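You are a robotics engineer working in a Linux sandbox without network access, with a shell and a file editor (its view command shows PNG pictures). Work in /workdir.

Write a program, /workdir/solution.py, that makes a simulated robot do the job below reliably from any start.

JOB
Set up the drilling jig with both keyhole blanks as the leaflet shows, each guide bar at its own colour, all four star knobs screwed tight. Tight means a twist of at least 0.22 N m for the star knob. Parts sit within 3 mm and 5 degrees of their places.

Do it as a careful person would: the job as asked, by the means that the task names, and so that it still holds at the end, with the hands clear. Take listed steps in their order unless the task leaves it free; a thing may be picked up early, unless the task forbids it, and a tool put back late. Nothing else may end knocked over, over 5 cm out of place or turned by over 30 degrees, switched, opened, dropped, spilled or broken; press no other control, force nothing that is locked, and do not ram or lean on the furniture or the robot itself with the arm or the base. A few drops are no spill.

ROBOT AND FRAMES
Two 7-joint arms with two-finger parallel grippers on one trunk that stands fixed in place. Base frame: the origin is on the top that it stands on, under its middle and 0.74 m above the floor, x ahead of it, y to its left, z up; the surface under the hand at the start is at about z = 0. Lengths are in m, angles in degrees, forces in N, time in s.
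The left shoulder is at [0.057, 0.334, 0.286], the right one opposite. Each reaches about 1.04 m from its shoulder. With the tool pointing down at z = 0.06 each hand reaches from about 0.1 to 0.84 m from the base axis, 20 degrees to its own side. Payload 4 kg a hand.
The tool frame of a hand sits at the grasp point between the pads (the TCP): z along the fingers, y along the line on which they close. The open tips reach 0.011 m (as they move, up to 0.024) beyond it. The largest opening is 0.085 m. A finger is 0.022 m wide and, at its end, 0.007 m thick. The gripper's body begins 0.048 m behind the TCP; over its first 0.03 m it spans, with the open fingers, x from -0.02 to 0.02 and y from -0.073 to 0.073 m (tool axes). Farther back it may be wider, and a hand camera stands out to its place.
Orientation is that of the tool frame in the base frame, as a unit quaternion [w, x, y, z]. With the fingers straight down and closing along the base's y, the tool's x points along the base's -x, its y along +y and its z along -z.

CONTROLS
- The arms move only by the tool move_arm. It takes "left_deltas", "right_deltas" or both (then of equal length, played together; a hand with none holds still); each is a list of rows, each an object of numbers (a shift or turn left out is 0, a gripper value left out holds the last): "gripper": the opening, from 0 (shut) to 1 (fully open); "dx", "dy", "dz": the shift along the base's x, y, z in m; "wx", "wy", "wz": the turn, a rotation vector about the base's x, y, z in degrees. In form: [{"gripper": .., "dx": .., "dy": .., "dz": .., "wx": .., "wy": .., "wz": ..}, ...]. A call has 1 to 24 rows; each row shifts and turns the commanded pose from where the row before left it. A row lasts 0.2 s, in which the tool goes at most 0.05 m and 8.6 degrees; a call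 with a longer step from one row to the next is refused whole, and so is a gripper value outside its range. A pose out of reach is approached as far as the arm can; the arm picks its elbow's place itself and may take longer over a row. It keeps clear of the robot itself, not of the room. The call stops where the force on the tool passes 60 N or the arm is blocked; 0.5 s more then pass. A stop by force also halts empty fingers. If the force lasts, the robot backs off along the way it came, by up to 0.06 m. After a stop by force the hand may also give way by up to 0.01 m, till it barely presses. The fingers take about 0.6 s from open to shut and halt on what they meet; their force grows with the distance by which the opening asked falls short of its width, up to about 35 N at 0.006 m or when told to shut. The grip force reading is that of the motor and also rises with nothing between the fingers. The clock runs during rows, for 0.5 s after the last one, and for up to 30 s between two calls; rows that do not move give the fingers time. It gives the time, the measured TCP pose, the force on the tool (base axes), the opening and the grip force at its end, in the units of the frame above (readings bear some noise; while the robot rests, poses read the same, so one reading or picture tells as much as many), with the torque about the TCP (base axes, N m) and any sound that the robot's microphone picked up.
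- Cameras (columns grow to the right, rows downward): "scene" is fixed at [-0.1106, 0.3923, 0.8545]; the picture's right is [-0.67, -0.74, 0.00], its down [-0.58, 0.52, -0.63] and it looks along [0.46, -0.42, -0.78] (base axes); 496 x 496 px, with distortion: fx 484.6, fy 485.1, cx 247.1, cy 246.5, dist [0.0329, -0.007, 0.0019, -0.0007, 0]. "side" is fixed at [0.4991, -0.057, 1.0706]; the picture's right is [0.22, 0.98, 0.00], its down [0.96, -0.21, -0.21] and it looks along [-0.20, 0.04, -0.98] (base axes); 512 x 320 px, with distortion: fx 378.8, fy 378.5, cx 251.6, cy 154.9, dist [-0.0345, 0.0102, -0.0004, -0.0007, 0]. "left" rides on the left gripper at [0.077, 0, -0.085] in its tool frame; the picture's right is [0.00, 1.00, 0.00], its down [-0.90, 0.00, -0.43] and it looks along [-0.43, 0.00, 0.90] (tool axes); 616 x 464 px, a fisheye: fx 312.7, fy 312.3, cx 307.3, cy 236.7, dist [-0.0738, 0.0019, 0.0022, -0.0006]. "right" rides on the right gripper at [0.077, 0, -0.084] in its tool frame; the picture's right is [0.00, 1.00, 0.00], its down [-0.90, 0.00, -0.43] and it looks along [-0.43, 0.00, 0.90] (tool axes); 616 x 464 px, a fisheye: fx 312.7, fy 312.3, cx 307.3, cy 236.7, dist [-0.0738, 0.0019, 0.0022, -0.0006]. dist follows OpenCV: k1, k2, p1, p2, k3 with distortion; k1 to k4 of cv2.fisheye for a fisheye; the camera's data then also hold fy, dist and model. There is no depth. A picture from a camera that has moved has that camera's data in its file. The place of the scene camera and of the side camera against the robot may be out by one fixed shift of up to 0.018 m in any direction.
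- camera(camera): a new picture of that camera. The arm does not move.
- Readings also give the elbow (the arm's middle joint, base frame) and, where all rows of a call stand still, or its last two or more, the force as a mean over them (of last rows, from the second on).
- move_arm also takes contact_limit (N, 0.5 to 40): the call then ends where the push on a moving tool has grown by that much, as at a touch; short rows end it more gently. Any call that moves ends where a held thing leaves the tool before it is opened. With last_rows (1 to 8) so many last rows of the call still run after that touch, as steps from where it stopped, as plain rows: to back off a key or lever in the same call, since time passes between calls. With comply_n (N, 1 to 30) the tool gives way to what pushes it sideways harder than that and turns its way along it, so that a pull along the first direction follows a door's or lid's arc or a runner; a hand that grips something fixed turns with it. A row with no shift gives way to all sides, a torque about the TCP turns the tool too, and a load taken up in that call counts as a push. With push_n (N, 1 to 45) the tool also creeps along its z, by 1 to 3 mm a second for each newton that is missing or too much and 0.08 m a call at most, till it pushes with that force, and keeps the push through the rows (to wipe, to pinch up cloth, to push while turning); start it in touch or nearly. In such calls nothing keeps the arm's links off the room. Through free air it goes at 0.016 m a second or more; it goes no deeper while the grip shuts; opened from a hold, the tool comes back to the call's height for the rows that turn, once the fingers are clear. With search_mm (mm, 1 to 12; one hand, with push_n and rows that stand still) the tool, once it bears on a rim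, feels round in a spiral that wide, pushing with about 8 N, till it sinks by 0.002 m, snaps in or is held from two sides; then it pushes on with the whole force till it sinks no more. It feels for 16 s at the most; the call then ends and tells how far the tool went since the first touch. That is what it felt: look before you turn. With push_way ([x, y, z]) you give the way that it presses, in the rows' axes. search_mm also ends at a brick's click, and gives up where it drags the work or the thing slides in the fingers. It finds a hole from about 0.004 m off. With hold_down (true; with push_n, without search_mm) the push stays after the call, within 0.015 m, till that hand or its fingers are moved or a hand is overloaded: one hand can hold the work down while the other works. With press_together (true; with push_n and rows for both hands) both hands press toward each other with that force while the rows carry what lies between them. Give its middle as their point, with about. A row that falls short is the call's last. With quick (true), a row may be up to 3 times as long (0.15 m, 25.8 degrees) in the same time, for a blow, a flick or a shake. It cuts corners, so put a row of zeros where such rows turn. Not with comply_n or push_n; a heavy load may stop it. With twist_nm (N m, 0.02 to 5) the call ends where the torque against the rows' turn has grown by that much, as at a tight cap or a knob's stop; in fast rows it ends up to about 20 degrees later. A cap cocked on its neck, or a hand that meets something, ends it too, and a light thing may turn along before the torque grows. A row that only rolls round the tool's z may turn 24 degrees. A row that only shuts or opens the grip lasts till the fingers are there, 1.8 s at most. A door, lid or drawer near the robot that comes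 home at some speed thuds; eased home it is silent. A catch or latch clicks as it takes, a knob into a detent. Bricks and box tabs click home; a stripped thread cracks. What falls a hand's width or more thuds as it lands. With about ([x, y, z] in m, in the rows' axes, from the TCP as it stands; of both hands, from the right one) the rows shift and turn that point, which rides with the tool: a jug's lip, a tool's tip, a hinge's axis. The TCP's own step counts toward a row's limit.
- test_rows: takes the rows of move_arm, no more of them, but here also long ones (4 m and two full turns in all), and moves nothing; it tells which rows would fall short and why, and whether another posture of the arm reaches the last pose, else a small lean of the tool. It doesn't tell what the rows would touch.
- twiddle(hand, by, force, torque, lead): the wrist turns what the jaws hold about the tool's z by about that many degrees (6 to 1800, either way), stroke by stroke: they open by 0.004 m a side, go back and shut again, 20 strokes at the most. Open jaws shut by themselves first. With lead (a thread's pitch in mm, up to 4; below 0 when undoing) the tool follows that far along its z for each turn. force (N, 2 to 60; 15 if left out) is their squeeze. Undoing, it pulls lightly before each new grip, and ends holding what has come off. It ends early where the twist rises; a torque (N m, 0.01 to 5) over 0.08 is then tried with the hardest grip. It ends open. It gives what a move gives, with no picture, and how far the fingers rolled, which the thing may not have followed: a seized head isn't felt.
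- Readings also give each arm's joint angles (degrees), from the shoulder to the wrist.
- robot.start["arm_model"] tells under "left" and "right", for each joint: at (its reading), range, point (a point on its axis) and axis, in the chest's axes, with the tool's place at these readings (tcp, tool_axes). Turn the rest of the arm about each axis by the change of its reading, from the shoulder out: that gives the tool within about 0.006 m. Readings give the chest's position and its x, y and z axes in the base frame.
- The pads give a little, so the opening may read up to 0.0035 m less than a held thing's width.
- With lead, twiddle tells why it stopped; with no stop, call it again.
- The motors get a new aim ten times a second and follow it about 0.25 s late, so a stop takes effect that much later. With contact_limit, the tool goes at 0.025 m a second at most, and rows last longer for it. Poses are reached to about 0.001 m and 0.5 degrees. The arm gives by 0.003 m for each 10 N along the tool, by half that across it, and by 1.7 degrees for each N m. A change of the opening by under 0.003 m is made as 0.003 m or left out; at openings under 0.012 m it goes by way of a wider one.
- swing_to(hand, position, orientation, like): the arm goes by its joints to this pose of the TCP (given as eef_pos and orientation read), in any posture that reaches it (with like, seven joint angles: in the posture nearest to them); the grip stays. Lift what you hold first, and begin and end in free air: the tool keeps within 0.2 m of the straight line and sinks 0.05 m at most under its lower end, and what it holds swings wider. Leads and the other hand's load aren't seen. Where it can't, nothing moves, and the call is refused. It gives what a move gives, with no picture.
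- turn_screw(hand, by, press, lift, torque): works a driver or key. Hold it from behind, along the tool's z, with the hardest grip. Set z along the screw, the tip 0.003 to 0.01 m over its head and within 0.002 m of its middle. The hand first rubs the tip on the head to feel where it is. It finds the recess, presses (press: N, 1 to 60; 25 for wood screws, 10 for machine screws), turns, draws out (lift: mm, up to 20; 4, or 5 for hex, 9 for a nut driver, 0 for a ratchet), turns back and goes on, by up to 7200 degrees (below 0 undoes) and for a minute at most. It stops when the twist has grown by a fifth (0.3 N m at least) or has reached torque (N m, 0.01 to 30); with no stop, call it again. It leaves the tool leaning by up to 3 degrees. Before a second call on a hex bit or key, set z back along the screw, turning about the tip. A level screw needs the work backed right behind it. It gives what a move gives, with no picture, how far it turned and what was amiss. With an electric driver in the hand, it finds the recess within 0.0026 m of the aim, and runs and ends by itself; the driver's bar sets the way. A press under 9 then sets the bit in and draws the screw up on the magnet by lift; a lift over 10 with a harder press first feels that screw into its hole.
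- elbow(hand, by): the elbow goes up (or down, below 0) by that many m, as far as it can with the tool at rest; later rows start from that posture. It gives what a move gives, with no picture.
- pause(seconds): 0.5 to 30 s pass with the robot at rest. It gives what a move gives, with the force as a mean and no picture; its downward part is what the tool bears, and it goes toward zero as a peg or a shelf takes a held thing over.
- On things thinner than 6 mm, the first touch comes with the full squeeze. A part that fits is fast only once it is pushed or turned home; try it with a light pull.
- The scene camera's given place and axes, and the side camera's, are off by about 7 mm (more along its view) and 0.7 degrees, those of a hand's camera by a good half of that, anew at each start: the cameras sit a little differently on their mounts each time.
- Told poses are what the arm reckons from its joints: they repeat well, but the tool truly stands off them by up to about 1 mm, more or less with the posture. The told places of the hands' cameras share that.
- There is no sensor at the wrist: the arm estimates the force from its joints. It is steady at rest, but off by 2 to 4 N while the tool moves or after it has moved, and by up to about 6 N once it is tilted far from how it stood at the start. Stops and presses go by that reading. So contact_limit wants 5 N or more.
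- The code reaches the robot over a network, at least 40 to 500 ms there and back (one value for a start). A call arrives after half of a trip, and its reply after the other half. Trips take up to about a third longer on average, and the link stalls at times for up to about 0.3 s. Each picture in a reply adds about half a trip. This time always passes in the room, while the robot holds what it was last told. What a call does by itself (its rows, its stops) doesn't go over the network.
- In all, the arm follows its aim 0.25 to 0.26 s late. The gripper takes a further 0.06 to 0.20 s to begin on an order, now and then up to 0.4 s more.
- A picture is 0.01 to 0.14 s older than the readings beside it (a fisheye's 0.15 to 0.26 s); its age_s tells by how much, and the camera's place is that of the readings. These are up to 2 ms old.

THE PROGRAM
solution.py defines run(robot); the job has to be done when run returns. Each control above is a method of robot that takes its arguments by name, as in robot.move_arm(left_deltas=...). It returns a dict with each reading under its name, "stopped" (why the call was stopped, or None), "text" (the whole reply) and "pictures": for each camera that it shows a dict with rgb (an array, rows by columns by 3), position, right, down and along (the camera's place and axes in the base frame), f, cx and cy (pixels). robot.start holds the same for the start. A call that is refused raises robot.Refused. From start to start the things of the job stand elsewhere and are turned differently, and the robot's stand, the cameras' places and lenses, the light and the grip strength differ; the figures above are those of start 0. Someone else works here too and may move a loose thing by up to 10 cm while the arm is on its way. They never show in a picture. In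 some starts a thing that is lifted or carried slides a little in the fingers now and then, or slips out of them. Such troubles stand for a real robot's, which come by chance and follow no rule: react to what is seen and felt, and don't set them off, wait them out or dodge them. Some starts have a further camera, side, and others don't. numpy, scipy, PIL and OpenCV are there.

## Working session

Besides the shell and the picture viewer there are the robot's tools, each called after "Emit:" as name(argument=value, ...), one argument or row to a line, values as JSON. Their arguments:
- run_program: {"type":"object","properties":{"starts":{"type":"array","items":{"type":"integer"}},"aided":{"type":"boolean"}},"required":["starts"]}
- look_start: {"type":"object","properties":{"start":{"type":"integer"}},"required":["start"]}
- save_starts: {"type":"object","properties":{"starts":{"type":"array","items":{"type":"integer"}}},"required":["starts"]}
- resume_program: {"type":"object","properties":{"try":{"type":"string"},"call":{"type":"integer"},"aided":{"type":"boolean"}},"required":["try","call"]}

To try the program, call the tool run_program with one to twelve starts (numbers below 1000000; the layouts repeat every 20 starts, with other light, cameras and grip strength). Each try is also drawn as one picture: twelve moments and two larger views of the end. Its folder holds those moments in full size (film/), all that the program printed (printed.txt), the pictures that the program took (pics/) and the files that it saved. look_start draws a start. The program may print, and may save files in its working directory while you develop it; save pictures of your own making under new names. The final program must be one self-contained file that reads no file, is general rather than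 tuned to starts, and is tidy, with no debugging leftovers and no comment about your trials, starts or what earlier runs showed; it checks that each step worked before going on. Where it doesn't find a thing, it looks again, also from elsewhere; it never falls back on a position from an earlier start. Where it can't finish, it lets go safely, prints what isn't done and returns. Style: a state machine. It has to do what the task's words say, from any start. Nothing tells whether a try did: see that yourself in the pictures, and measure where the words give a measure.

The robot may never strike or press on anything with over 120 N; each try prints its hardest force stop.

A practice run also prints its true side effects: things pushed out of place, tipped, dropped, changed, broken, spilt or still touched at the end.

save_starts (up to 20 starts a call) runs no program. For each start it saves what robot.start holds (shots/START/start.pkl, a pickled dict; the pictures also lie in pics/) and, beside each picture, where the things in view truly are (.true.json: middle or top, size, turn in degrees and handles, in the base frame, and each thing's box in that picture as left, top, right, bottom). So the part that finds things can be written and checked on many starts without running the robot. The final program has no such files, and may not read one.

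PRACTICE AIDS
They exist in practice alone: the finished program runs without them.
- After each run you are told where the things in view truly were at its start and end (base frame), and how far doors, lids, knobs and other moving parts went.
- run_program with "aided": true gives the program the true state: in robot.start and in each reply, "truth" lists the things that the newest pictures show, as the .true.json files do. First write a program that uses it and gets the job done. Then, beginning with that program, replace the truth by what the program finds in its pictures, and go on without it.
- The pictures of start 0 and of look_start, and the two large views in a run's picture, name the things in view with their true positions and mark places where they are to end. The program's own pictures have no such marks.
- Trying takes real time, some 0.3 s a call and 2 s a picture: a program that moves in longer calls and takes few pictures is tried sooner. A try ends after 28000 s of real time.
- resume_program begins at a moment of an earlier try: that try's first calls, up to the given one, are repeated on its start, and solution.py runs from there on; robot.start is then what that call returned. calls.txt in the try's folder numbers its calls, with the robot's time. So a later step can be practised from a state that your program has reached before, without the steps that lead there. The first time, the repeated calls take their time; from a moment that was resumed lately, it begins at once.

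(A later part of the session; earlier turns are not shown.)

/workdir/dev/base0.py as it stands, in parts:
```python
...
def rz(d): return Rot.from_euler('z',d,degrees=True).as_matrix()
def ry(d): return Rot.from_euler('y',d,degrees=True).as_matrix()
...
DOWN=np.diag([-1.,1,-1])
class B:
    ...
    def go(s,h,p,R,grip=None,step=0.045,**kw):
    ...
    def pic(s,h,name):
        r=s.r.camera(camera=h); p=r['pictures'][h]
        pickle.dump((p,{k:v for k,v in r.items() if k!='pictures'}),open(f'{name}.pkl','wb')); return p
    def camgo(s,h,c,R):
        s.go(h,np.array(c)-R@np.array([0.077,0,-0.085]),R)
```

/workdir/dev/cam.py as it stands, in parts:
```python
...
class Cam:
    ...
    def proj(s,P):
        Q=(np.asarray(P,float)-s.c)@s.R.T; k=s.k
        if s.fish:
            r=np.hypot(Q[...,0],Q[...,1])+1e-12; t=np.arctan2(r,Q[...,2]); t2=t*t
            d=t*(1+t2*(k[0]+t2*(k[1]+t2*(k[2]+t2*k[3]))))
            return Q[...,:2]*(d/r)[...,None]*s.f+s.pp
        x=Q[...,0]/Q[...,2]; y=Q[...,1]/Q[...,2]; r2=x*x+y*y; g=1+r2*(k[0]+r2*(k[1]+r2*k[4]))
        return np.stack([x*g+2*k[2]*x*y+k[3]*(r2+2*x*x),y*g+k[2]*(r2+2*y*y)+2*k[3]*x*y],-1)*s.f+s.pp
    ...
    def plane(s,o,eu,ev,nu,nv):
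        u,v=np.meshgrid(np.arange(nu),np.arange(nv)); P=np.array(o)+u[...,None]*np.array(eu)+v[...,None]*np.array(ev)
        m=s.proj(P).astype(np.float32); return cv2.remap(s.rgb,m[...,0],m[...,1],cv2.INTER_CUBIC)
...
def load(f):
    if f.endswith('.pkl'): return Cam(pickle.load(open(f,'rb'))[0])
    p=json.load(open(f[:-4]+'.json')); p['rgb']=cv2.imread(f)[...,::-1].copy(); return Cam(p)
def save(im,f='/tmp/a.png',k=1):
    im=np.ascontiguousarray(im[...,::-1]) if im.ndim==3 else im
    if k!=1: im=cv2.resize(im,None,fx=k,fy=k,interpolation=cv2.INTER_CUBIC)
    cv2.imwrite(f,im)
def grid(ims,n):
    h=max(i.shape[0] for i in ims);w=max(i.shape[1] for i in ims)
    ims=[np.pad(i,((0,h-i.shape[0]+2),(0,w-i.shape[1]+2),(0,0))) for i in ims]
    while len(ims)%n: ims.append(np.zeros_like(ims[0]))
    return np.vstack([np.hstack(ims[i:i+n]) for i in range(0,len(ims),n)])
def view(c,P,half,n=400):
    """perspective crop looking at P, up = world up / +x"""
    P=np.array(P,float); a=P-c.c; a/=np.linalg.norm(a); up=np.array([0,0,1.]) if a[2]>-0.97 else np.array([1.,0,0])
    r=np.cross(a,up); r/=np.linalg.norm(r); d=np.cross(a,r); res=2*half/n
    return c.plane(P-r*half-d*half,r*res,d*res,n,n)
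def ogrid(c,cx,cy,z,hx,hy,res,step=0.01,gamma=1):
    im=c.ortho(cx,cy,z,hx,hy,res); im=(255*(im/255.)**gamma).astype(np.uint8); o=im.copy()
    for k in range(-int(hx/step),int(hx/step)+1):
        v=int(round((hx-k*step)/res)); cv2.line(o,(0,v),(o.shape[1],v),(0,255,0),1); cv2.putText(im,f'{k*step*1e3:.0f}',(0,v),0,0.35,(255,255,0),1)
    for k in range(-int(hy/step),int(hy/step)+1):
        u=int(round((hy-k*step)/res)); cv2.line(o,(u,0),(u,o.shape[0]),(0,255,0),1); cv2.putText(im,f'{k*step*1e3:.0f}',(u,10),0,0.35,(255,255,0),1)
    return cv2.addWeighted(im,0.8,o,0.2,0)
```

Emit:
run_program(
  starts=[0],
)

```text
start 0: the program ran to its end; ended at 60 s after 56 calls; force stops 0; side effects: none; picture: runs/005_start0/film.png
truly, at the start (base frame, m): locating pin middle [0.462, 0.111, 0.028], turned -90.0 degrees; locating pin middle [0.462, 0.075, 0.028], turned -90.0 degrees; locating pin middle [0.462, 0.039, 0.028], turned -90.0 degrees; locating pin middle [0.498, 0.111, 0.028], turned -90.0 degrees; locating pin middle [0.498, 0.075, 0.028], turned -90.0 degrees; locating pin middle [0.498, 0.039, 0.028], turned -90.0 degrees; backing strip middle [0.209, -0.243, 0.005], turned 91.0 degrees; keyhole blank middle [0.3, 0.183, 0.023], turned -90.0 degrees; blue guide bar middle [0.342, -0.25, 0.014], turned -90.0 degrees; drill bush middle [0.414, 0.299, 0.011], turned -158.0 degrees; drill bush middle [0.437, -0.312, 0.011], turned 65.0 degrees; backing strip middle [0.27, -0.265, 0.005], turned -89.0 degrees; keyhole blank middle [0.3, 0.307, 0.023], turned 90.0 degrees; red guide bar middle [0.39, -0.255, 0.014], turned -90.0 degrees; drill bush middle [0.304, -0.213, 0.011], turned -100.0 degrees; drill bush middle [0.561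, -0.274, 0.011], turned 125.0 degrees
truly, at the end (base frame, m): locating pin middle [0.462, 0.111, 0.028], turned -90.0 degrees; locating pin middle [0.462, 0.075, 0.028], turned -90.0 degrees; locating pin middle [0.462, 0.039, 0.028], turned -90.0 degrees; locating pin middle [0.498, 0.111, 0.028], turned -90.0 degrees; locating pin middle [0.498, 0.075, 0.028], turned -90.0 degrees; locating pin middle [0.498, 0.039, 0.028], turned -90.0 degrees; backing strip middle [0.209, -0.243, 0.005], turned 91.0 degrees; keyhole blank middle [0.3, 0.183, 0.023], turned -90.0 degrees; blue guide bar middle [0.342, -0.25, 0.014], turned -90.0 degrees; drill bush middle [0.414, 0.299, 0.011], turned -158.0 degrees; drill bush middle [0.437, -0.312, 0.011], turned 65.0 degrees; backing strip middle [0.27, -0.265, 0.005], turned -89.0 degrees; keyhole blank middle [0.3, 0.307, 0.023], turned 90.0 degrees; red guide bar middle [0.39, -0.255, 0.014], turned -90.0 degrees; drill bush middle [0.304, -0.213, 0.011], turned -100.0 degrees; drill bush middle [0.561, -0.274, 0.011], turned 125.0 degrees
 20.] 35.4 e [-0.3 -0.8 -0.2] [ 0.1 -0.1  0. ] z 0.0453 [0.4, -1.3, 0.7] 0.0 28.2 
g0.25 [0. 0. 0.] 36.9 e [-0.3 -0.8 -0.5] [ 0.1 -0.1  0. ] z 0.045 [0.3, -1.0, 0.8] 0.0209 0.0 
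 [  0.    0.  -13.5] 37.9 e [-0.4  0.1 -0.5] [0. 0. 0.] z 0.0315 [0.8, -0.1, 1.2] 0.0209 0.0 
touch [  0.   0. -30.] 39.5 e [-0.3  0.4 21.5] [ 0.1  0.  -0. ] z 0.0235 [1.2, -0.8, 1.1] 0.0209 0.1 stopped in row 5 (right hand): the force on the tool changed by as much as was asked; the commanded pose now lies on the row's line, as far along as the tool got
 [0. 0. 0.] 40.8 e [-0.1 -0.1  0. ] [0. 0. 0.] z 0.0235 [1.0, -0.8, 0.6] 0.0209 0.1 
 [0. 0. 1.] 41.6 e [ 0.7 -1.   0.1] [0. 0. 0.] z 0.0246 [1.1, -0.6, 0.2] 0.0209 0.0 
 [0. 0. 1.] 42.4 e [ 0.8 -1.   0.1] [ 0.  -0.1  0. ] z 0.0256 [1.5, -0.6, 0.1] 0.0209 0.1 
 [ 0.  0. 20.] 43.3 e [-0.3 -1.2  0.6] [ 0.  -0.1  0. ] z 0.0461 [0.0, -0.5, -0.2] 0.0209 0.1 
g0.5 [0. 0. 0.] 44.5 e [-0.4 -0.8 -0.3] [ 0.  -0.1  0. ] z 0.0452 [-0.2, -0.6, -0.1] 0.0428 0.0 
 [  0.    0.  -13.5] 45.5 e [-0.3 -1.   0.1] [ 0.  -0.1  0. ] z 0.0321 [0.6, -0.4, 0.6] 0.0428 0.1 
touch [  0.   0. -30.] 47.2 e [-0.3 -0.7 19.4] [0. 0. 0.] z 0.0214 [0.1, 0.0, 1.9] 0.0428 0.6 stopped in row 5 (right hand): the force on the tool changed by as much as was asked; the commanded pose now lies on the row's line, as far along as the tool got
 [0. 0. 0.] 48.5 e [0.2 0.1 0. ] [ 0.  -0.1  0. ] z 0.0214 [0.4, -0.2, 1.6] 0.0428 0.1 
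 [0. 0. 1.] 49.3 e [0.2 0.3 0.2] [ 0.  -0.1  0. ] z 0.0226 [0.7, -0.1, 0.9] 0.0428 0.1 
 [0. 0. 1.] 50.2 e [0.1 0.3 0.2] [ 0.  -0.1  0. ] z 0.0236 [0.3, -0.4, 0.6] 0.0428 0.0 
 [ 0.  0. 20.] 51.0 e [ 0.4 -0.4  0.4] [ 0.  -0.1  0. ] z 0.0438 [0.0, -0.1, -0.4] 0.0428 0.1 
g1.0 [0. 0. 0.] 52.7 e [ 0.4 -0.3  0. ] [ 0.  -0.1  0. ] z 0.0434 [-0.1, -0.3, -0.5] 0.0853 0.1 
 [  0.    0.  -11.4] 53.8 e [-0.1 -0.3 -0.3] [ 0.  -0.1  0. ] z 0.0317 [1.0, 0.2, 1.3] 0.0853 0.0 
touch [  0.   0. -30.] 56.3 e [-0.4 -0.5  8.3] [ 0.  -0.1  0. ] z 0.0103 [0.7, 0.2, 0.7] 0.0853 0.1 stopped in row 9 (right hand): the force on the tool changed by as much as was asked; the commanded pose now lies on the row's line, as far along as the tool got
 [0. 0. 0.] 57.5 e [ 0.2  0.  -0.1] [0. 0. 0.] z 0.0102 [0.5, 0.2, 0.7] 0.0853 0.6 
 [0. 0. 1.] 58.4 e [1.4 0.9 0.2] [0. 0. 0.] z 0.0115 [0.2, 0.1, 0.0] 0.0853 0.1 
 [0. 0. 1.] 59.2 e [ 0.5  0.1 -0. ] [0. 0. 0.] z 0.0123 [0.4, 0.7, -0.4] 0.0853 0.0 
 [ 0.  0. 20.] 60.0 e [ 1.1  0.5 -0.1] [0. 0. 0.] z 0.0322 [-0.6, -0.6, 0.5] 0.0853 0.1
```

```bash
cd /workdir; head -56 runs/005_start0/printed.txt | grep -v -e '^left_' -e chest | cut -c1-220
```

```text
 [-199.2   22.4 -206.3] 2.4 e [-0.4 -0.2  0.1] [ 0.  -0.1  0.1] z 0.1201 [0.9, -0.9, 1.1] 0.0853 0.1 
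 [0. 0. 0.] 3.2 e [-0.1  0.   0.4] [ 0.1 -0.1  0.1] z 0.1204 [0.9, -0.8, 1.2] 0.0853 0.0 
 [  0.   0. -30.] 4.1 e [-0.3  0.   0. ] [0.  0.  0.1] z 0.09 [-0.3, 1.0, 0.8] 0.0853 0.0 
 [  0.   0. -10.] 4.9 e [-0.4 -0.3 -0.3] [0.  0.  0.1] z 0.0797 [0.2, 1.0, 0.6] 0.0853 0.0 
 [0.5 0.  0. ] 5.8 e [-0.2  0.2 -0.4] [ 0.1 -0.1  0.1] z 0.0796 [0.1, 0.7, 0.4] 0.0853 0.0 
 [0.5 0.  0. ] 6.6 e [ 0.2 -0.8 -0.3] [0.  0.  0.1] z 0.0797 [0.1, 1.0, 0.6] 0.0853 0.2 
 [0.5 0.  0. ] 7.5 e [ 0.2  0.4 -0.1] [ 0.1 -0.1  0.1] z 0.0799 [0.1, 0.6, 0.7] 0.0853 0.0 
 [-0.5  0.   0. ] 8.3 e [ 0.6  0.3 -0.2] [0.  0.  0.1] z 0.0798 [0.1, 0.6, 0.8] 0.0853 0.1 
 [-0.5  0.   0. ] 9.2 e [ 0.4 -0.7 -0.4] [ 0.  -0.1  0.1] z 0.0796 [0.4, 0.4, 0.8] 0.0853 0.2 
 [-0.5  0.   0. ] 10.0 e [ 0.   0.3 -0.3] [ 0.  -0.1  0.1] z 0.0797 [0.5, 0.2, 0.8] 0.0853 0.0 
 [0.  0.5 0. ] 10.9 e [ 0.1 -0.3 -0.4] [0.  0.  0.1] z 0.0796 [0.6, 0.2, 0.8] 0.0853 0.1 
 [0.  0.5 0. ] 11.7 e [ 0.1 -0.8 -0.4] [ 0.  -0.1  0.1] z 0.0796 [0.4, 0.2, 0.7] 0.0853 0.1 
 [ 0.  -0.5  0. ] 12.6 e [ 0.1 -0.3 -0.4] [0.  0.  0.1] z 0.0796 [0.5, 0.2, 0.7] 0.0853 0.0 
 [ 0.  -0.5  0. ] 13.4 e [ 0.1  0.2 -0.4] [0.  0.  0.1] z 0.0796 [0.5, 0.2, 0.8] 0.0853 0.0 
 [ 0.  0. -5.] 14.3 e [0.2 0.2 0. ] [ 0.  -0.1  0.1] z 0.075 [-0.2, 0.3, 1.7] 0.0853 0.1 
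 [ 0.  0. -5.] 15.1 e [-0.2 -0.3 -0.2] [ 0.  -0.1  0.1] z 0.0698 [0.4, 0.1, 1.1] 0.0853 0.0 
 [ 0.  0. 10.] 16.0 e [-0.1 -0.7  0.4] [ 0.1 -0.1  0. ] z 0.0804 [-0.3, 0.2, -0.7] 0.0853 0.1 
 [  0.   0. -10.] 16.8 e [ 0.1 -0.2  0.1] [0.  0.  0.1] z 0.0701 [-0.5, -0.8, -0.3] 0.0853 0.0 
g0.8 [0. 0. 0.] 18.0 e [ 0.  -0.1  0.1] [0.  0.  0.1] z 0.0701 [-0.5, -0.8, -0.3] 0.068 0.0 
g0.6 [0. 0. 0.] 19.1 e [ 0.  -0.1  0.1] [0.  0.  0.1] z 0.0701 [-0.5, -0.9, -0.3] 0.0511 0.0 
g0.5 [0. 0. 0.] 20.2 e [ 0.  -0.1  0. ] [0.  0.  0.1] z 0.07 [-0.5, -0.9, -0.3] 0.0421 0.0 
g0.4 [0. 0. 0.] 21.4 e [ 0.  -0.1  0. ] [0.  0.  0.1] z 0.07 [-0.5, -0.8, -0.4] 0.0338 0.2 
g0.3 [0. 0. 0.] 22.5 e [ 0.  -0.1  0. ] [0.  0.  0.1] z 0.07 [-0.5, -0.9, -0.3] 0.0252 0.0 
g0.2 [0. 0. 0.] 23.5 e [ 0.  -0.1 -0.1] [0.  0.  0.1] z 0.0699 [-0.5, -1.0, -0.3] 0.0173 0.0 
g0.15 [0. 0. 0.] 24.6 e [ 0.  -0.1 -0.1] [0.  0.  0.1] z 0.0699 [-0.5, -0.9, -0.3] 0.0133 0.1 
g0.1 [0. 0. 0.] 25.6 e [ 0.  -0.1 -0.1] [0.  0.  0.1] z 0.0699 [-0.6, -0.8, -0.3] 0.0083 0.0 
g0.05 [0. 0. 0.] 27.1 e [ 0.  -0.1 -0.2] [0.  0.  0.1] z 0.0698 [-0.5, -0.9, -0.3] 0.0043 0.1 
g0.0 [0. 0. 0.] 28.1 e [ 0.  -0.1 -0.2] [0.  0.  0.1] z 0.0698 [-0.5, -0.9, -0.3] 0.0 27.9 
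g0.0 [0. 0. 0.] 28.9 e [ 0.  -0.1 -0.2] [0.  0.  0.1] z 0.0698 [-0.4, -0.9, -0.4] 0.0 27.9 
 [  0.   0. -38.] 30.0 e [-0.2  0.1 -0.1] [0.  0.  0.1] z 0.0319 [0.5, 0.0, 0.7] 0.0 27.9 
touch [  0.   0. -30.] 31.6 e [ 0.2  0.4 21.5] [0.  0.  0.1] z 0.0235 [-0.1, -0.9, 2.4] 0.0 28.2 stopped in row 5 (right hand): the force on the tool changed by as much as was asked; the commanded pose now lies on the ro
, 0.2831]
right_eef_pos: [0.1702, -0.0496, 0.0235]
right_orientation: [-0.001, -0.002, 1.0, -0.002]
right_wrist_force: [-0.1, -0.9, 2.4]
right_ft_torque: [0.55, -0.07, 0.01]
right_opening: 0.0
right_grip_force: 28.2
right_joint angles: [62.1, 33.5, -8.2, 133.3, 18.4, 14.3, 93.3]
right_elbow: [0.1731, -0.1281, 0.637]
right joints allow a turn about the tool's z of: [300.0, -140.0]
stopped in row 5 (right hand): the force on the tool changed by as much as was asked; the commanded pose now lies on the row's line, as far along as the tool got
 [0. 0. 0.] 32.9 e [0. 0. 0.] [0. 0. 0.] z 0.0235 [0.1, -0.9, 1.9] 0.0 28.5 
 [0. 0. 1.] 33.7 e [-0.1 -0.1 -0.1] [0. 0. 0.] z 0.0244 [-0.1, -1.2, 1.3] 0.0 27.3 
 [0. 0. 1.] 34.5 e [-0.2 -0.2 -0.1] [0. 0. 0.] z 0.0254 [-0.1, -1.6, 1.4] 0.0 28.0 
 [ 0.  0. 20.] 35.4 e [-0.3 -0.8 -0.2] [ 0.1 -0.1  0. ] z 0.0453 [0.4, -1.3, 0.7] 0.0 28.2 
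g0.25 [0. 0. 0.] 36.9 e [-0.3 -0.8 -0.5] [ 0.1 -0.1  0. ] z 0.045 [0.3, -1.0, 0.8] 0.0209 0.0 
```

```bash
cd /workdir; cat > dev/ov.py <<'E'
import sys;sys.path.insert(0,'dev')
from cam import *
def start(i): return pickle.load(open(f'shots/{i}/start.pkl','rb'))
E
python3 -c "
import sys;sys.path.insert(0,'dev')
from ov import *
ims=[]
for i in (6,8):
    s=start(i); ims+= [s['pictures']['scene']['rgb'],s['pictures']['side']['rgb'],s['pictures']['right']['rgb'][::-1,::-1]]
save(grid(ims,3))
print([(i,list(start(i)['pictures'])) for i in range(20) if len(start(i)['pictures'])<4])
for i in (6,8): print(start(i)['right_orientation'],start(i)['left_orientation'],start(i)['right_joint angles'],start(i)['left_joint angles'],start(i)['pictures']['scene']['position'])
"
```

```text
[]
[0.0, 0.0, 1.0, 0.0] [0.0, 0.0, 1.0, 0.0] [43.9, 19.4, -1.6, 81.3, 0.5, 79.2, 134.5] [5.2, 31.3, 41.3, 76.8, -20.4, 79.3, -144.4] [0.325  0.8862 0.8359]
[0.0, 0.0, 1.0, 0.0] [0.001, 0.001, 1.0, 0.0] [50.2, 21.9, 3.8, 69.2, -1.4, 88.9, 133.4] [2.3, 9.9, 31.6, 95.8, -5.4, 75.7, -149.7] [ 0.0645 -0.066   0.911 ]
```

View /tmp/a.png

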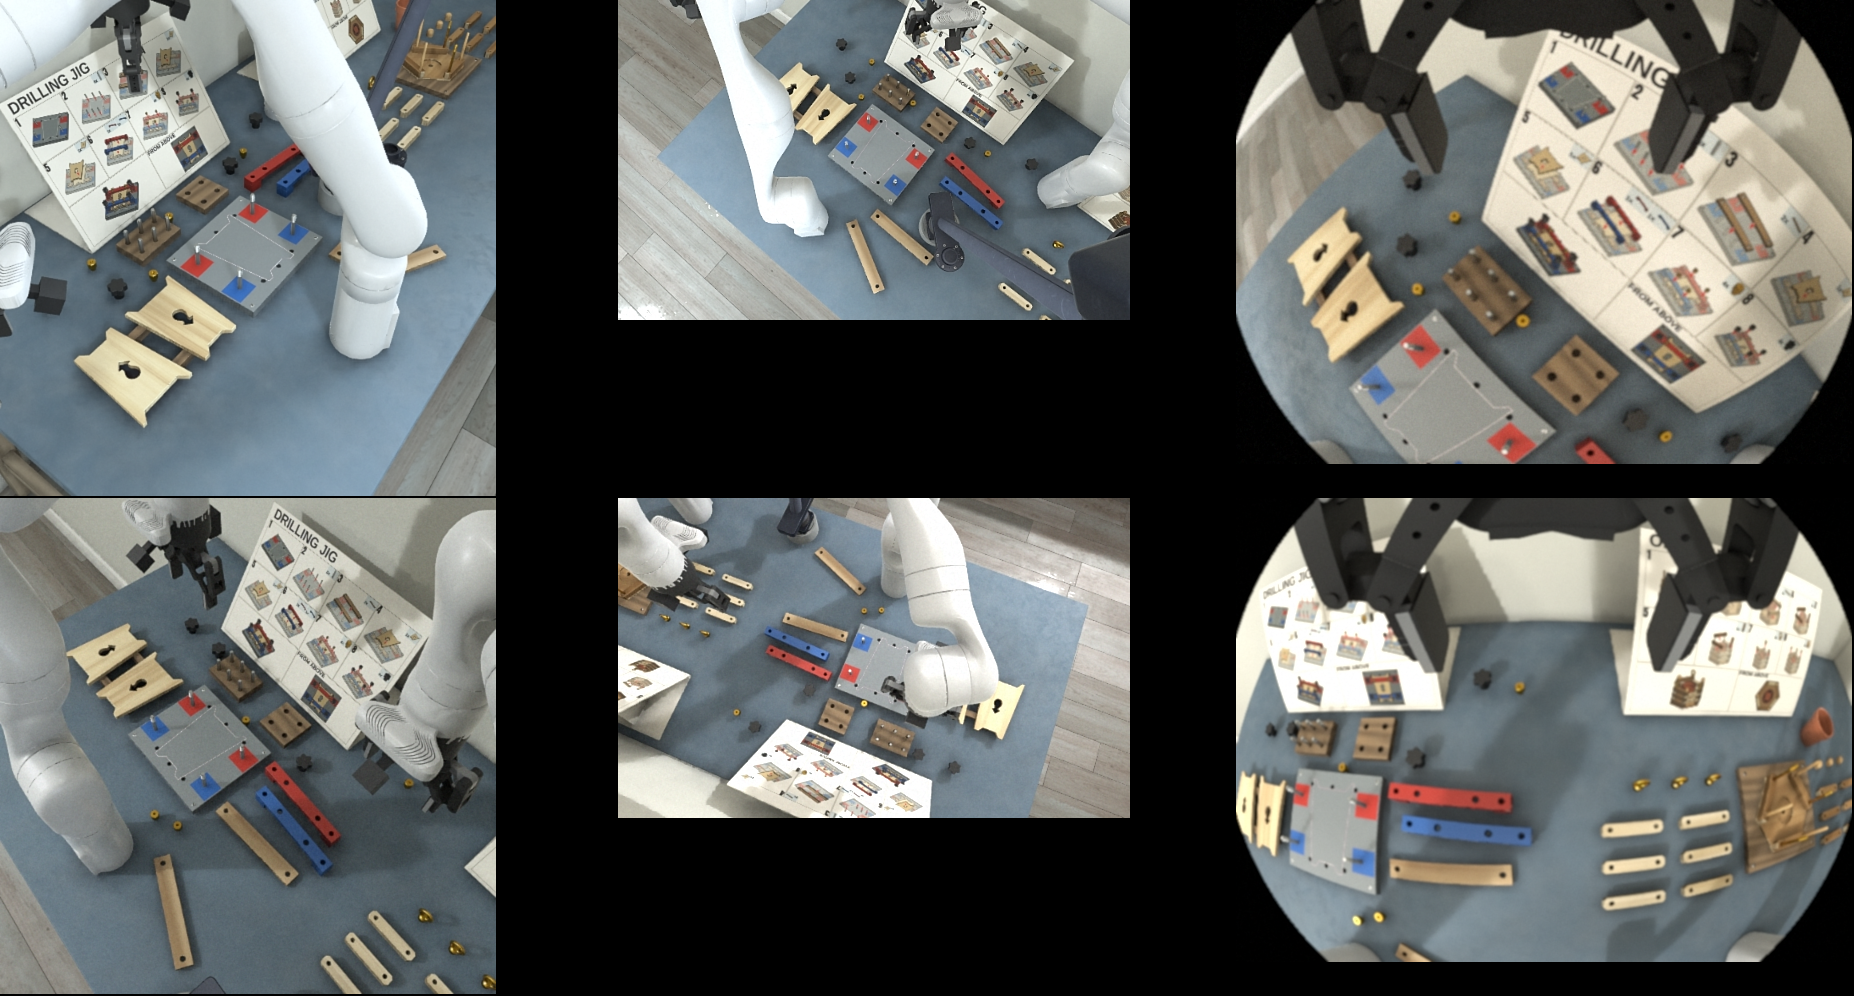

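```bash
cd /workdir; cat dev/base0.py > solution.py; cat >> solution.py <<'E'
def run(robot):
    b=B(robot)
    b.go('left',[0.35,0.5,0.3],DOWN)
    def look(name,P,dist,elev,az=0,h='right'):
        R=rz(az)@ry(-(elev-25.5))@DOWN
        al=R@np.array([-0.43,0,0.903])
        b.camgo(h,np.array(P)-dist*al,R); b.pic(h,name)
    b.go('right',[0.35,0.0,0.2],DOWN)
    C=[0.32,-0.01,0.018]
    for i,az in enumerate([-60,0,60,120]):
        b.go('right',[0.32,-0.01,0.17],rz(az)@DOWN); b.pic('right',f'rot{i}')
    for i,(e,az) in enumerate([(0,90),(5,0),(35,45),(35,-20)]): look(f'tilt{i}',C,0.19,e,az)
    look('knob1',[0.478,-0.185,0.028],0.15,3)
    look('knob2',[0.478,-0.185,0.02],0.14,60)
    look('block',[0.48,-0.075,0.02],0.17,5)
    look('strip',[0.27,-0.265,0.01],0.19,0)
    look('blue',[0.342,-0.25,0.029],0.18,0)
    look('red',[0.39,-0.255,0.029],0.18,0)
    look('blank',[0.30,0.183,0.028],0.19,0,90)
    look('pins',[0.48,0.075,0.03],0.16,0,0)
    b.go('right',[0.3,-0.05,0.3],DOWN)
    look('post1',[0.0,0.0,0.1],0.3,40,150)
    b.go('right',[0.35,-0.1,0.3],rz(90)@DOWN)
    b.go('left',[0.36,0.2,0.15],rz(-90)@DOWN)
    look('g0',[0.36,0.2,0.19],0.22,80,90)
    for g in (0.5,0.25):
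        b.go('left',[0.36,0.2,0.15],rz(-90)@DOWN,g); b.pic('right',f'g{g}')
    b.go('left',[0.36,0.2,0.15],DOWN); b.pic('right',f'gside')
E
```

```text
(no output)
```

Emit:
run_program(
  starts=[0],
)

```text
start 0: the program ran to its end; ended at 67 s after 47 calls; force stops 0; side effects: none; picture: runs/006_start0/film.png
truly, at the start (base frame, m): locating pin middle [0.462, 0.111, 0.028], turned -90.0 degrees; locating pin middle [0.462, 0.075, 0.028], turned -90.0 degrees; locating pin middle [0.462, 0.039, 0.028], turned -90.0 degrees; locating pin middle [0.498, 0.111, 0.028], turned -90.0 degrees; locating pin middle [0.498, 0.075, 0.028], turned -90.0 degrees; locating pin middle [0.498, 0.039, 0.028], turned -90.0 degrees; backing strip middle [0.209, -0.243, 0.005], turned 91.0 degrees; keyhole blank middle [0.3, 0.183, 0.023], turned -90.0 degrees; blue guide bar middle [0.342, -0.25, 0.014], turned -90.0 degrees; drill bush middle [0.414, 0.299, 0.011], turned -158.0 degrees; drill bush middle [0.437, -0.312, 0.011], turned 65.0 degrees; backing strip middle [0.27, -0.265, 0.005], turned -89.0 degrees; keyhole blank middle [0.3, 0.307, 0.023], turned 90.0 degrees; red guide bar middle [0.39, -0.255, 0.014], turned -90.0 degrees; drill bush middle [0.304, -0.213, 0.011], turned -100.0 degrees; drill bush middle [0.561, -0.274, 0.011], turned 125.0 degrees
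truly, at the end (base frame, m): locating pin middle [0.462, 0.111, 0.028], turned -90.0 degrees; locating pin middle [0.462, 0.075, 0.028], turned -90.0 degrees; locating pin middle [0.462, 0.039, 0.028], turned -90.0 degrees; locating pin middle [0.498, 0.111, 0.028], turned -90.0 degrees; locating pin middle [0.498, 0.075, 0.028], turned -90.0 degrees; locating pin middle [0.498, 0.039, 0.028], turned -90.0 degrees; backing strip middle [0.209, -0.243, 0.005], turned 91.0 degrees; keyhole blank middle [0.3, 0.183, 0.023], turned -90.0 degrees; blue guide bar middle [0.342, -0.25, 0.014], turned -90.0 degrees; drill bush middle [0.414, 0.299, 0.011], turned -158.0 degrees; drill bush middle [0.437, -0.312, 0.011], turned 65.0 degrees; backing strip middle [0.27, -0.265, 0.005], turned -89.0 degrees; keyhole blank middle [0.3, 0.307, 0.023], turned 90.0 degrees; red guide bar middle [0.39, -0.255, 0.014], turned -90.0 degrees; drill bush middle [0.304, -0.213, 0.011], turned -100.0 degrees; drill bush middle [0.561, -0.274, 0.011], turned 125.0 degrees
 [39.4, 24.6, -13.1, 96.7, 6.4, 59.4, 125.5]
right t 6.4 err [ 0.4 -0.3 -0.9] [ 0.26 -0.02 -0.1 ] [] [51.9, 23.0, 1.8, 105.3, -1.0, 51.6, 70.3]
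right t 8.8 err [-0.4  0.7  0.8] [0.   0.   0.11] [] [41.7, 23.7, -12.5, 104.5, 6.3, 52.4, 123.0]
right t 11.3 err [ 0.5 -0.2  0.4] [ 0.26  0.02 -0.25] [] [26.5, 27.1, -33.8, 104.2, 18.0, 54.0, 171.7]
right t 14.1 err [-0.2 -0.2 -0.4] [-0.02 -0.26 -2.1 ] [] [14.1, 84.8, -119.8, 103.9, 76.8, 117.4, 175.3]
right t 15.9 err [-1.3 -0.5  0.1] [-0.23  0.1   0.06] [] [29.4, 75.5, -82.4, 80.5, 66.0, 109.6, 160.8]
right t 19.2 err [ 0.7 -0.8 -0.3] [ 0.   -0.22  0.  ] [] [3.3, 66.8, -75.7, 90.1, 45.5, 78.4, 96.8]
right t 21.5 err [-0.5  0.9  0.8] [-0.08 -0.11  0.45] [] [4.0, 56.6, -82.4, 121.2, 73.4, 65.2, 103.9]
right t 24.2 err [ 1.   0.5 -0.5] [-0.04 -0.05 -0.46] [] [18.8, 49.7, -67.7, 111.7, 62.6, 66.2, 43.7]
right t 26.5 err [-0.4 -2.2 -0.1] [0.47 0.46 0.02] [] [-14.9, 75.5, -75.5, 72.5, 52.8, 94.4, 126.5]
right t 29.1 err [ 0.4  1.9 -0.4] [ 0.07 -0.3  -0.22] [] [-12.2, 63.4, -70.3, 137.4, 115.1, 78.2, 48.9]
right t 31.5 err [-0.1  0.4  0.2] [-0.07  0.12  0.25] [] [-0.7, 73.4, -72.2, 64.7, 49.6, 92.6, 121.3]
right t 33.8 err [-0.2 -1.1 -0.2] [ 0.2  -0.32 -0.16] [] [-35.3, 65.6, -80.3, 116.5, 46.5, 78.6, 110.5]
right t 35.0 err [ 0.6  0.3 -0.2] [-0.14  0.52 -0.09] [] [-29.5, 67.3, -78.0, 101.0, 45.6, 86.4, 117.5]
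right t 36.3 err [-0.  -0.1  0.3] [-0.2  -0.21  0.16] [] [-27.7, 69.3, -77.5, 91.9, 47.7, 91.2, 122.7]
right t 39.8 err [  8.7 -36.2  -1.3] [ 0.28 -0.06 -6.89] [] [53.8, 79.5, -78.2, 34.3, 72.4, 117.3, 175.3]
right t 43.0 err [-0.3  0.9  0. ] [-0.22  0.04  0.05] [] [25.3, 83.3, -80.2, 24.2, 58.4, 108.5, 127.2]
right t 45.8 err [ 0.9 -0.5  0.4] [0.23 0.   0.23] [] [-2.5, 47.8, -103.7, 96.1, 46.4, 95.8, 78.9]
right t 50.3 err [-0.2  0.1 -0.9] [ 0.27  0.06 -0.17] [] [28.5, 72.6, -136.4, 118.7, 52.1, 103.5, 165.9]
right t 53.5 err [-0.2  0.3 -0.2] [-0.16  0.16  0.08] [] [-6.0, 61.0, -117.2, 95.9, 55.9, 110.5, 166.7]
left t 57.3 err [ 0.3  2.3 -0.4] [0.   0.   0.32] [] [-27.0, 65.8, -102.7, 120.3, 62.9, 88.1, 174.2]
right t 60.1 err [ 1.4 -0.7 -0.6] [-0.07  0.07  0.04] [] [-9.0, 92.3, -119.6, 119.6, 97.0, 65.8, 157.3]
left t 61.7 err [0.1 0.1 0.7] [ 0.    0.   -0.16] [] [-26.6, 65.7, -102.8, 120.0, 62.8, 88.2, 174.6]
left t 63.3 err [0.1 0.1 0.6] [ 0.    0.   -0.16] [] [-26.6, 65.8, -102.7, 120.0, 62.8, 88.2, 174.6]
left t 66.7 err [-0.4 -0.8 -0.8] [ 0.   -0.11  0.  ] [] [-29.2, 48.7, -87.2, 120.2, 53.7, 68.7, 97.1]
```

```bash
cd /workdir; python3 -c "
import sys;sys.path.insert(0,'dev')
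from cam import *
L=lambda n:load(f'runs/006_start0/{n}.pkl')
g=lambda im:(255*(im/255.)**0.55).astype(np.uint8)
def side(n,x0=0.36):
    c=L(n); res=0.0005
    im=g(c.plane([x0-0.1,0.2,0.15+0.2],[res,0,0],[0,0,-res],400,480)).copy(); o=im.copy()
    for k in range(-10,11): cv2.line(o,(200+k*20,0),(200+k*20,480),(0,255,0) if k%5 else (255,0,0),1)
    for k in range(-2,21): cv2.line(o,(0,400-k*20),(400,400-k*20),(0,255,0) if k%5 else (255,0,0),1)
    return cv2.addWeighted(im,0.8,o,0.2,0)
save(grid([side('g0'),side('g0.5'),side('g0.25'),side('gside'),ogrid(L('knob1'),0.478,-0.19,0.028,0.025,0.025,0.000125,gamma=0.6),g(view(L('knob2'),[0.478,-0.19,0.015],0.025)),g(view(L('post1'),[0,0,0.1],0.15)),ogrid(L('block'),0.48,-0.075,0.018,0.05,0.05,0.00025)],4))
"
```

```text
(no output)
```

View /tmp/a.png

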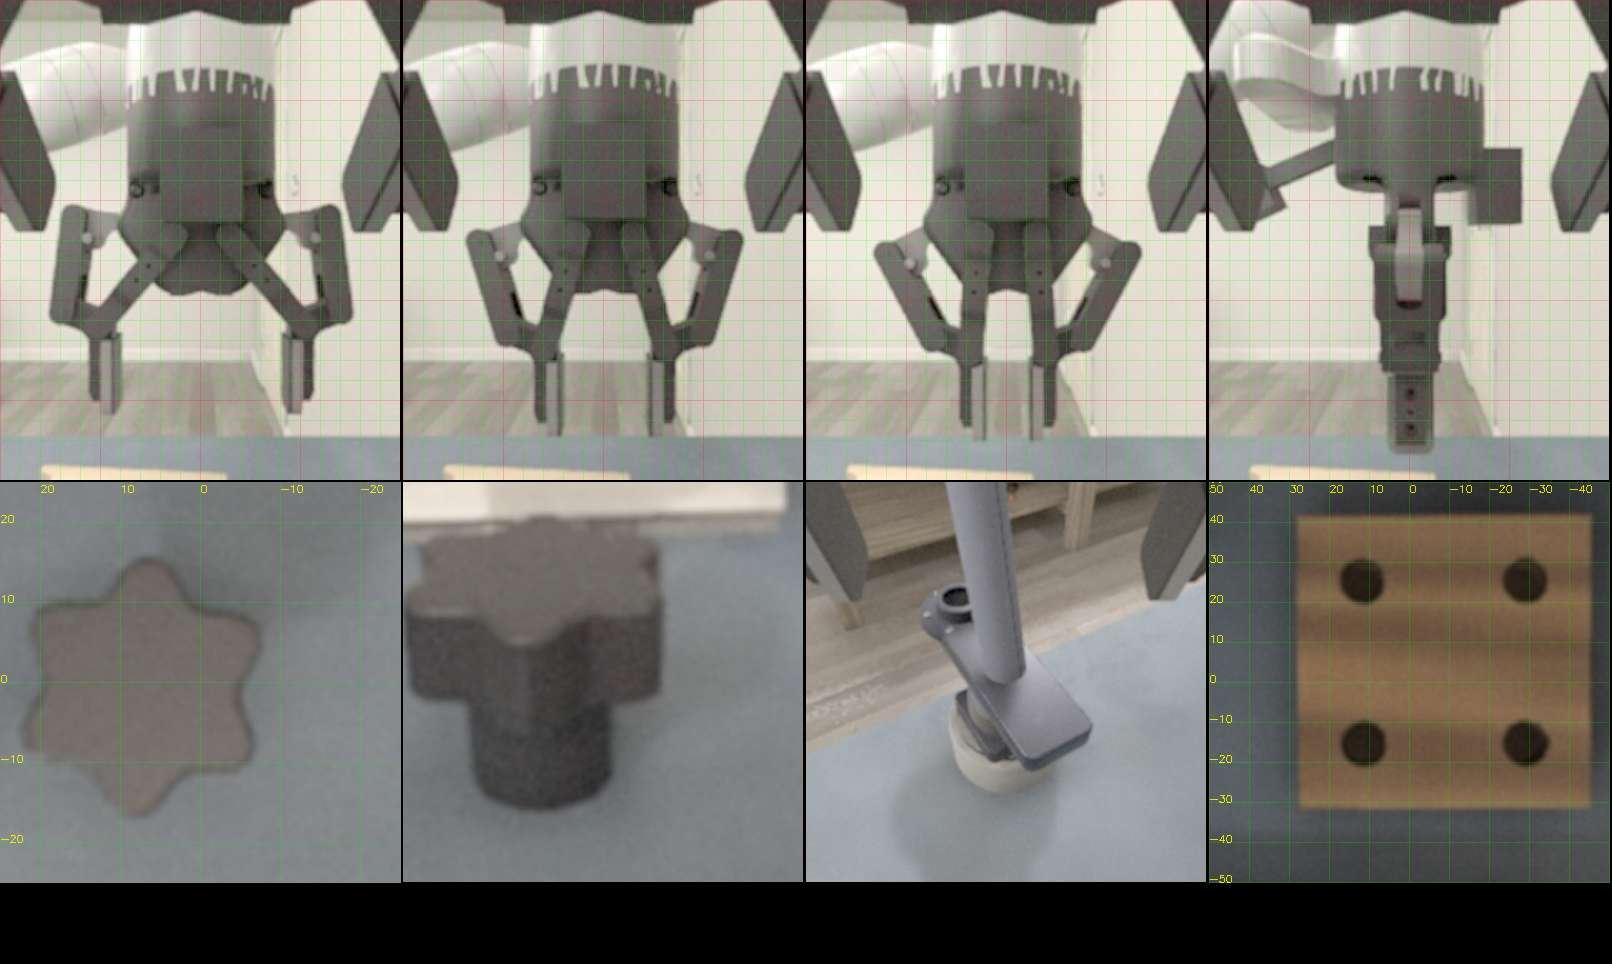

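```bash
cd /workdir; cat > dev/ba.py <<'E'
import sys;sys.path.insert(0,'dev')
from cam import *
from scipy.optimize import least_squares
from scipy.spatial.transform import Rotation as Rot
import copy
def circ(x,y,z,r,w,n=24):
    a=np.arange(n)*2*np.pi/n; return np.c_[x+r*np.cos(a),y+r*np.sin(a),np.full(n,z)],np.c_[np.cos(a),np.sin(a),0*a],np.tile(w,(n,1))
def poly(pts,z,w,n=10):
    pts=np.array(pts,float);P=[];N=[]
    for a,b in zip(pts,np.roll(pts,-1,0)):
        t=(np.arange(n)+1)/(n+1); d=(b-a)/np.linalg.norm(b-a); P.append(a+t[:,None]*(b-a)); N.append(np.tile([d[1],-d[0],0],(n,1)))
    P=np.vstack(P); return np.c_[P,np.full(len(P),z)],np.vstack(N),np.tile(w,(len(P),1))
def rect(x,y,a,b,z,w,n=10): return poly([(x-a,y-b),(x+a,y-b),(x+a,y+b),(x-a,y+b)],z,w,n)
def cat(L): return [np.vstack([l[i] for l in L]) for i in range(3)]
def place(M,x,y,a):
    R=Rot.from_euler('z',a).as_matrix(); return M[0]@R.T+[x,y,0],M[1]@R.T,M[2]
def corr(c,e):
    d=copy.copy(c); d.c=c.c+c.R.T@e[:3]; d.R=Rot.from_rotvec(e[3:]).as_matrix().T@c.R; return d
def meas(c,M,reach):
    P,N,W=M; uv=c.proj(P); T=np.cross([0,0,1],N); t=c.proj(P+T*1e-3)-uv; n=np.c_[t[:,1],-t[:,0]]; n/=np.linalg.norm(n,axis=1)[:,None]
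    n*=np.sign(((c.proj(P+N*1e-3)-uv)*n).sum(1))[:,None]
    s=np.arange(-reach-1,reach+1.01,0.25); m=(uv[:,None]+s[None,:,None]*n[:,None]).astype(np.float32)
    im=cv2.GaussianBlur(c.rgb.astype(np.float32),(0,0),0.6)
    pr=(cv2.remap(im,m[...,0],m[...,1],cv2.INTER_CUBIC)*W[:,None]).sum(2); g=pr[:,:-6]-pr[:,6:]; s=s[3:-3]
    k=g[:,1:-1].argmax(1)+1; i=np.arange(len(k)); a,b,d=g[i,k-1],g[i,k],g[i,k+1]
    off=s[k]+0.25*0.5*(a-d)/np.minimum(a-2*b+d,-1e-6); ok=(b>5)&(b>=a)&(b>=d)
    return uv+off[:,None]*n,n,ok
RED=[.8,-.45,-.4];BLUE=[-.75,-.3,.55];DARK=[-.58]*3;LIGHT=[.7,.6,.4];WOOD=[.85,.5,-.1]
def plate(g):
    z,px,py,pa,pb,hx1,hy1,hx2,hx3,hy3,hx4,r,L,Wd=g; 
    m=[rect(s*px,t*py,pa,pb,z,RED if s>0 else BLUE) for s in(1,-1) for t in(1,-1)]
    m+=[circ(x,y,z,r,DARK) for x,y in[(hx1,hy1),(hx1,-hy1),(hx2,0),(hx3,hy3),(hx3,-hy3),(hx4,0)]]
    return cat(m+[rect(0,0,L,Wd,z,LIGHT,20)])
if __name__=='__main__':
    cams=[load(f'runs/006_start0/{n}.pkl') for n in 'rot0 rot1 rot2 rot3 tilt0 tilt1 tilt2 tilt3'.split()]+[load(f'runs/004_start0/{n}.pkl') for n in 'plate1 plate4'.split()]
    g=np.array([18,47,84,21,23,71,57,71,-71,44.5,-72,4.4,98,109])*1e-3
    x=np.r_[np.zeros(6),0.32,-0.01,0,g]
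    for it,reach in enumerate([12,8,5,3,2,2]):
        Ms=[meas(corr(c,x[:6]),place(plate(x[9:]),*x[6:9]),reach) for c in cams]
        def res(x,sep=False):
            P=place(plate(x[9:]),*x[6:9])[0]
            r=[((corr(c,x[:6]).proj(P)-u)*n).sum(1)[ok] for c,(u,n,ok) in zip(cams,Ms)]
            return r if sep else np.r_[np.concatenate(r),(x[9:]-g)*(1e4 if it<2 else 0)]
        x=least_squares(res,x,loss='cauchy',f_scale=max(.4,reach/5),x_scale=1e-3).x
    np.set_printoptions(suppress=True,precision=2,linewidth=150)
    print(x*1e3,[round(float(np.median(abs(r))),2) for r in res(x,True)])
    np.save('dev/he0.npy',x)
    for c,(u,n,ok) in zip(cams,Ms):
        def r1(d):
            P=place(plate(x[9:]),*(x[6:9]+d[:3]))[0]+[0,0,d[3]]
            return ((corr(c,x[:6]).proj(P)-u)*n).sum(1)[ok]
        s=least_squares(r1,np.zeros(4),loss='cauchy',f_scale=.3,x_scale=1e-3); print(s.x*1e3,np.median(abs(s.fun)).round(2))
E
python3 dev/ba.py
```

```text
[ -4.08  -3.16  -0.38   3.8   16.19 -14.29 313.86 -10.25  22.48  18.3   46.47  83.93  20.68  22.56  70.54  56.19  70.53 -69.25  43.8  -71.01   3.98
  95.99 108.4 ] [0.44, 0.59, 0.5, 0.28, 0.51, 0.49, 0.71, 0.64, 0.74, 0.52]
[ 0.24 -0.21  3.8   0.28] 0.26
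[-0.53 -0.53  1.32  0.05] 0.26
[ 0.21 -0.46  3.62 -0.39] 0.28
[ 0.05 -0.08 -1.59  0.34] 0.24
[ 0.1   0.32 -2.87  0.14] 0.41
[ 0.1   0.18 -2.63  0.39] 0.4
[ 0.17  0.6  -1.87  0.08] 0.36
[ 0.13  0.62  2.16 -0.12] 0.31
[-0.61 -0.74 -2.67 -0.12] 0.35
[ 0.16  0.49  1.9  -1.1 ] 0.37
```

```bash
cd /workdir; python3 -c "
import sys;sys.path.insert(0,'dev')
from ba import *
x=np.load('dev/he0.npy');ims=[]
for n in 'rot0 rot1 rot3 tilt1'.split():
    c0=load(f'runs/006_start0/{n}.pkl');c=corr(c0,x[:6]);M=place(plate(x[9:]),*x[6:9])
    im=cv2.resize(c.rgb,None,fx=1.5,fy=1.5,interpolation=cv2.INTER_CUBIC)
    for p in c.proj(M[0]): cv2.circle(im,tuple(int(v*16) for v in (p+.5)*1.5-.5),12,(0,255,0),-1,cv2.LINE_AA,4)
    ims.append(im[:560,100:820])
save(grid(ims,2))
"
```

```text
(no output)
```

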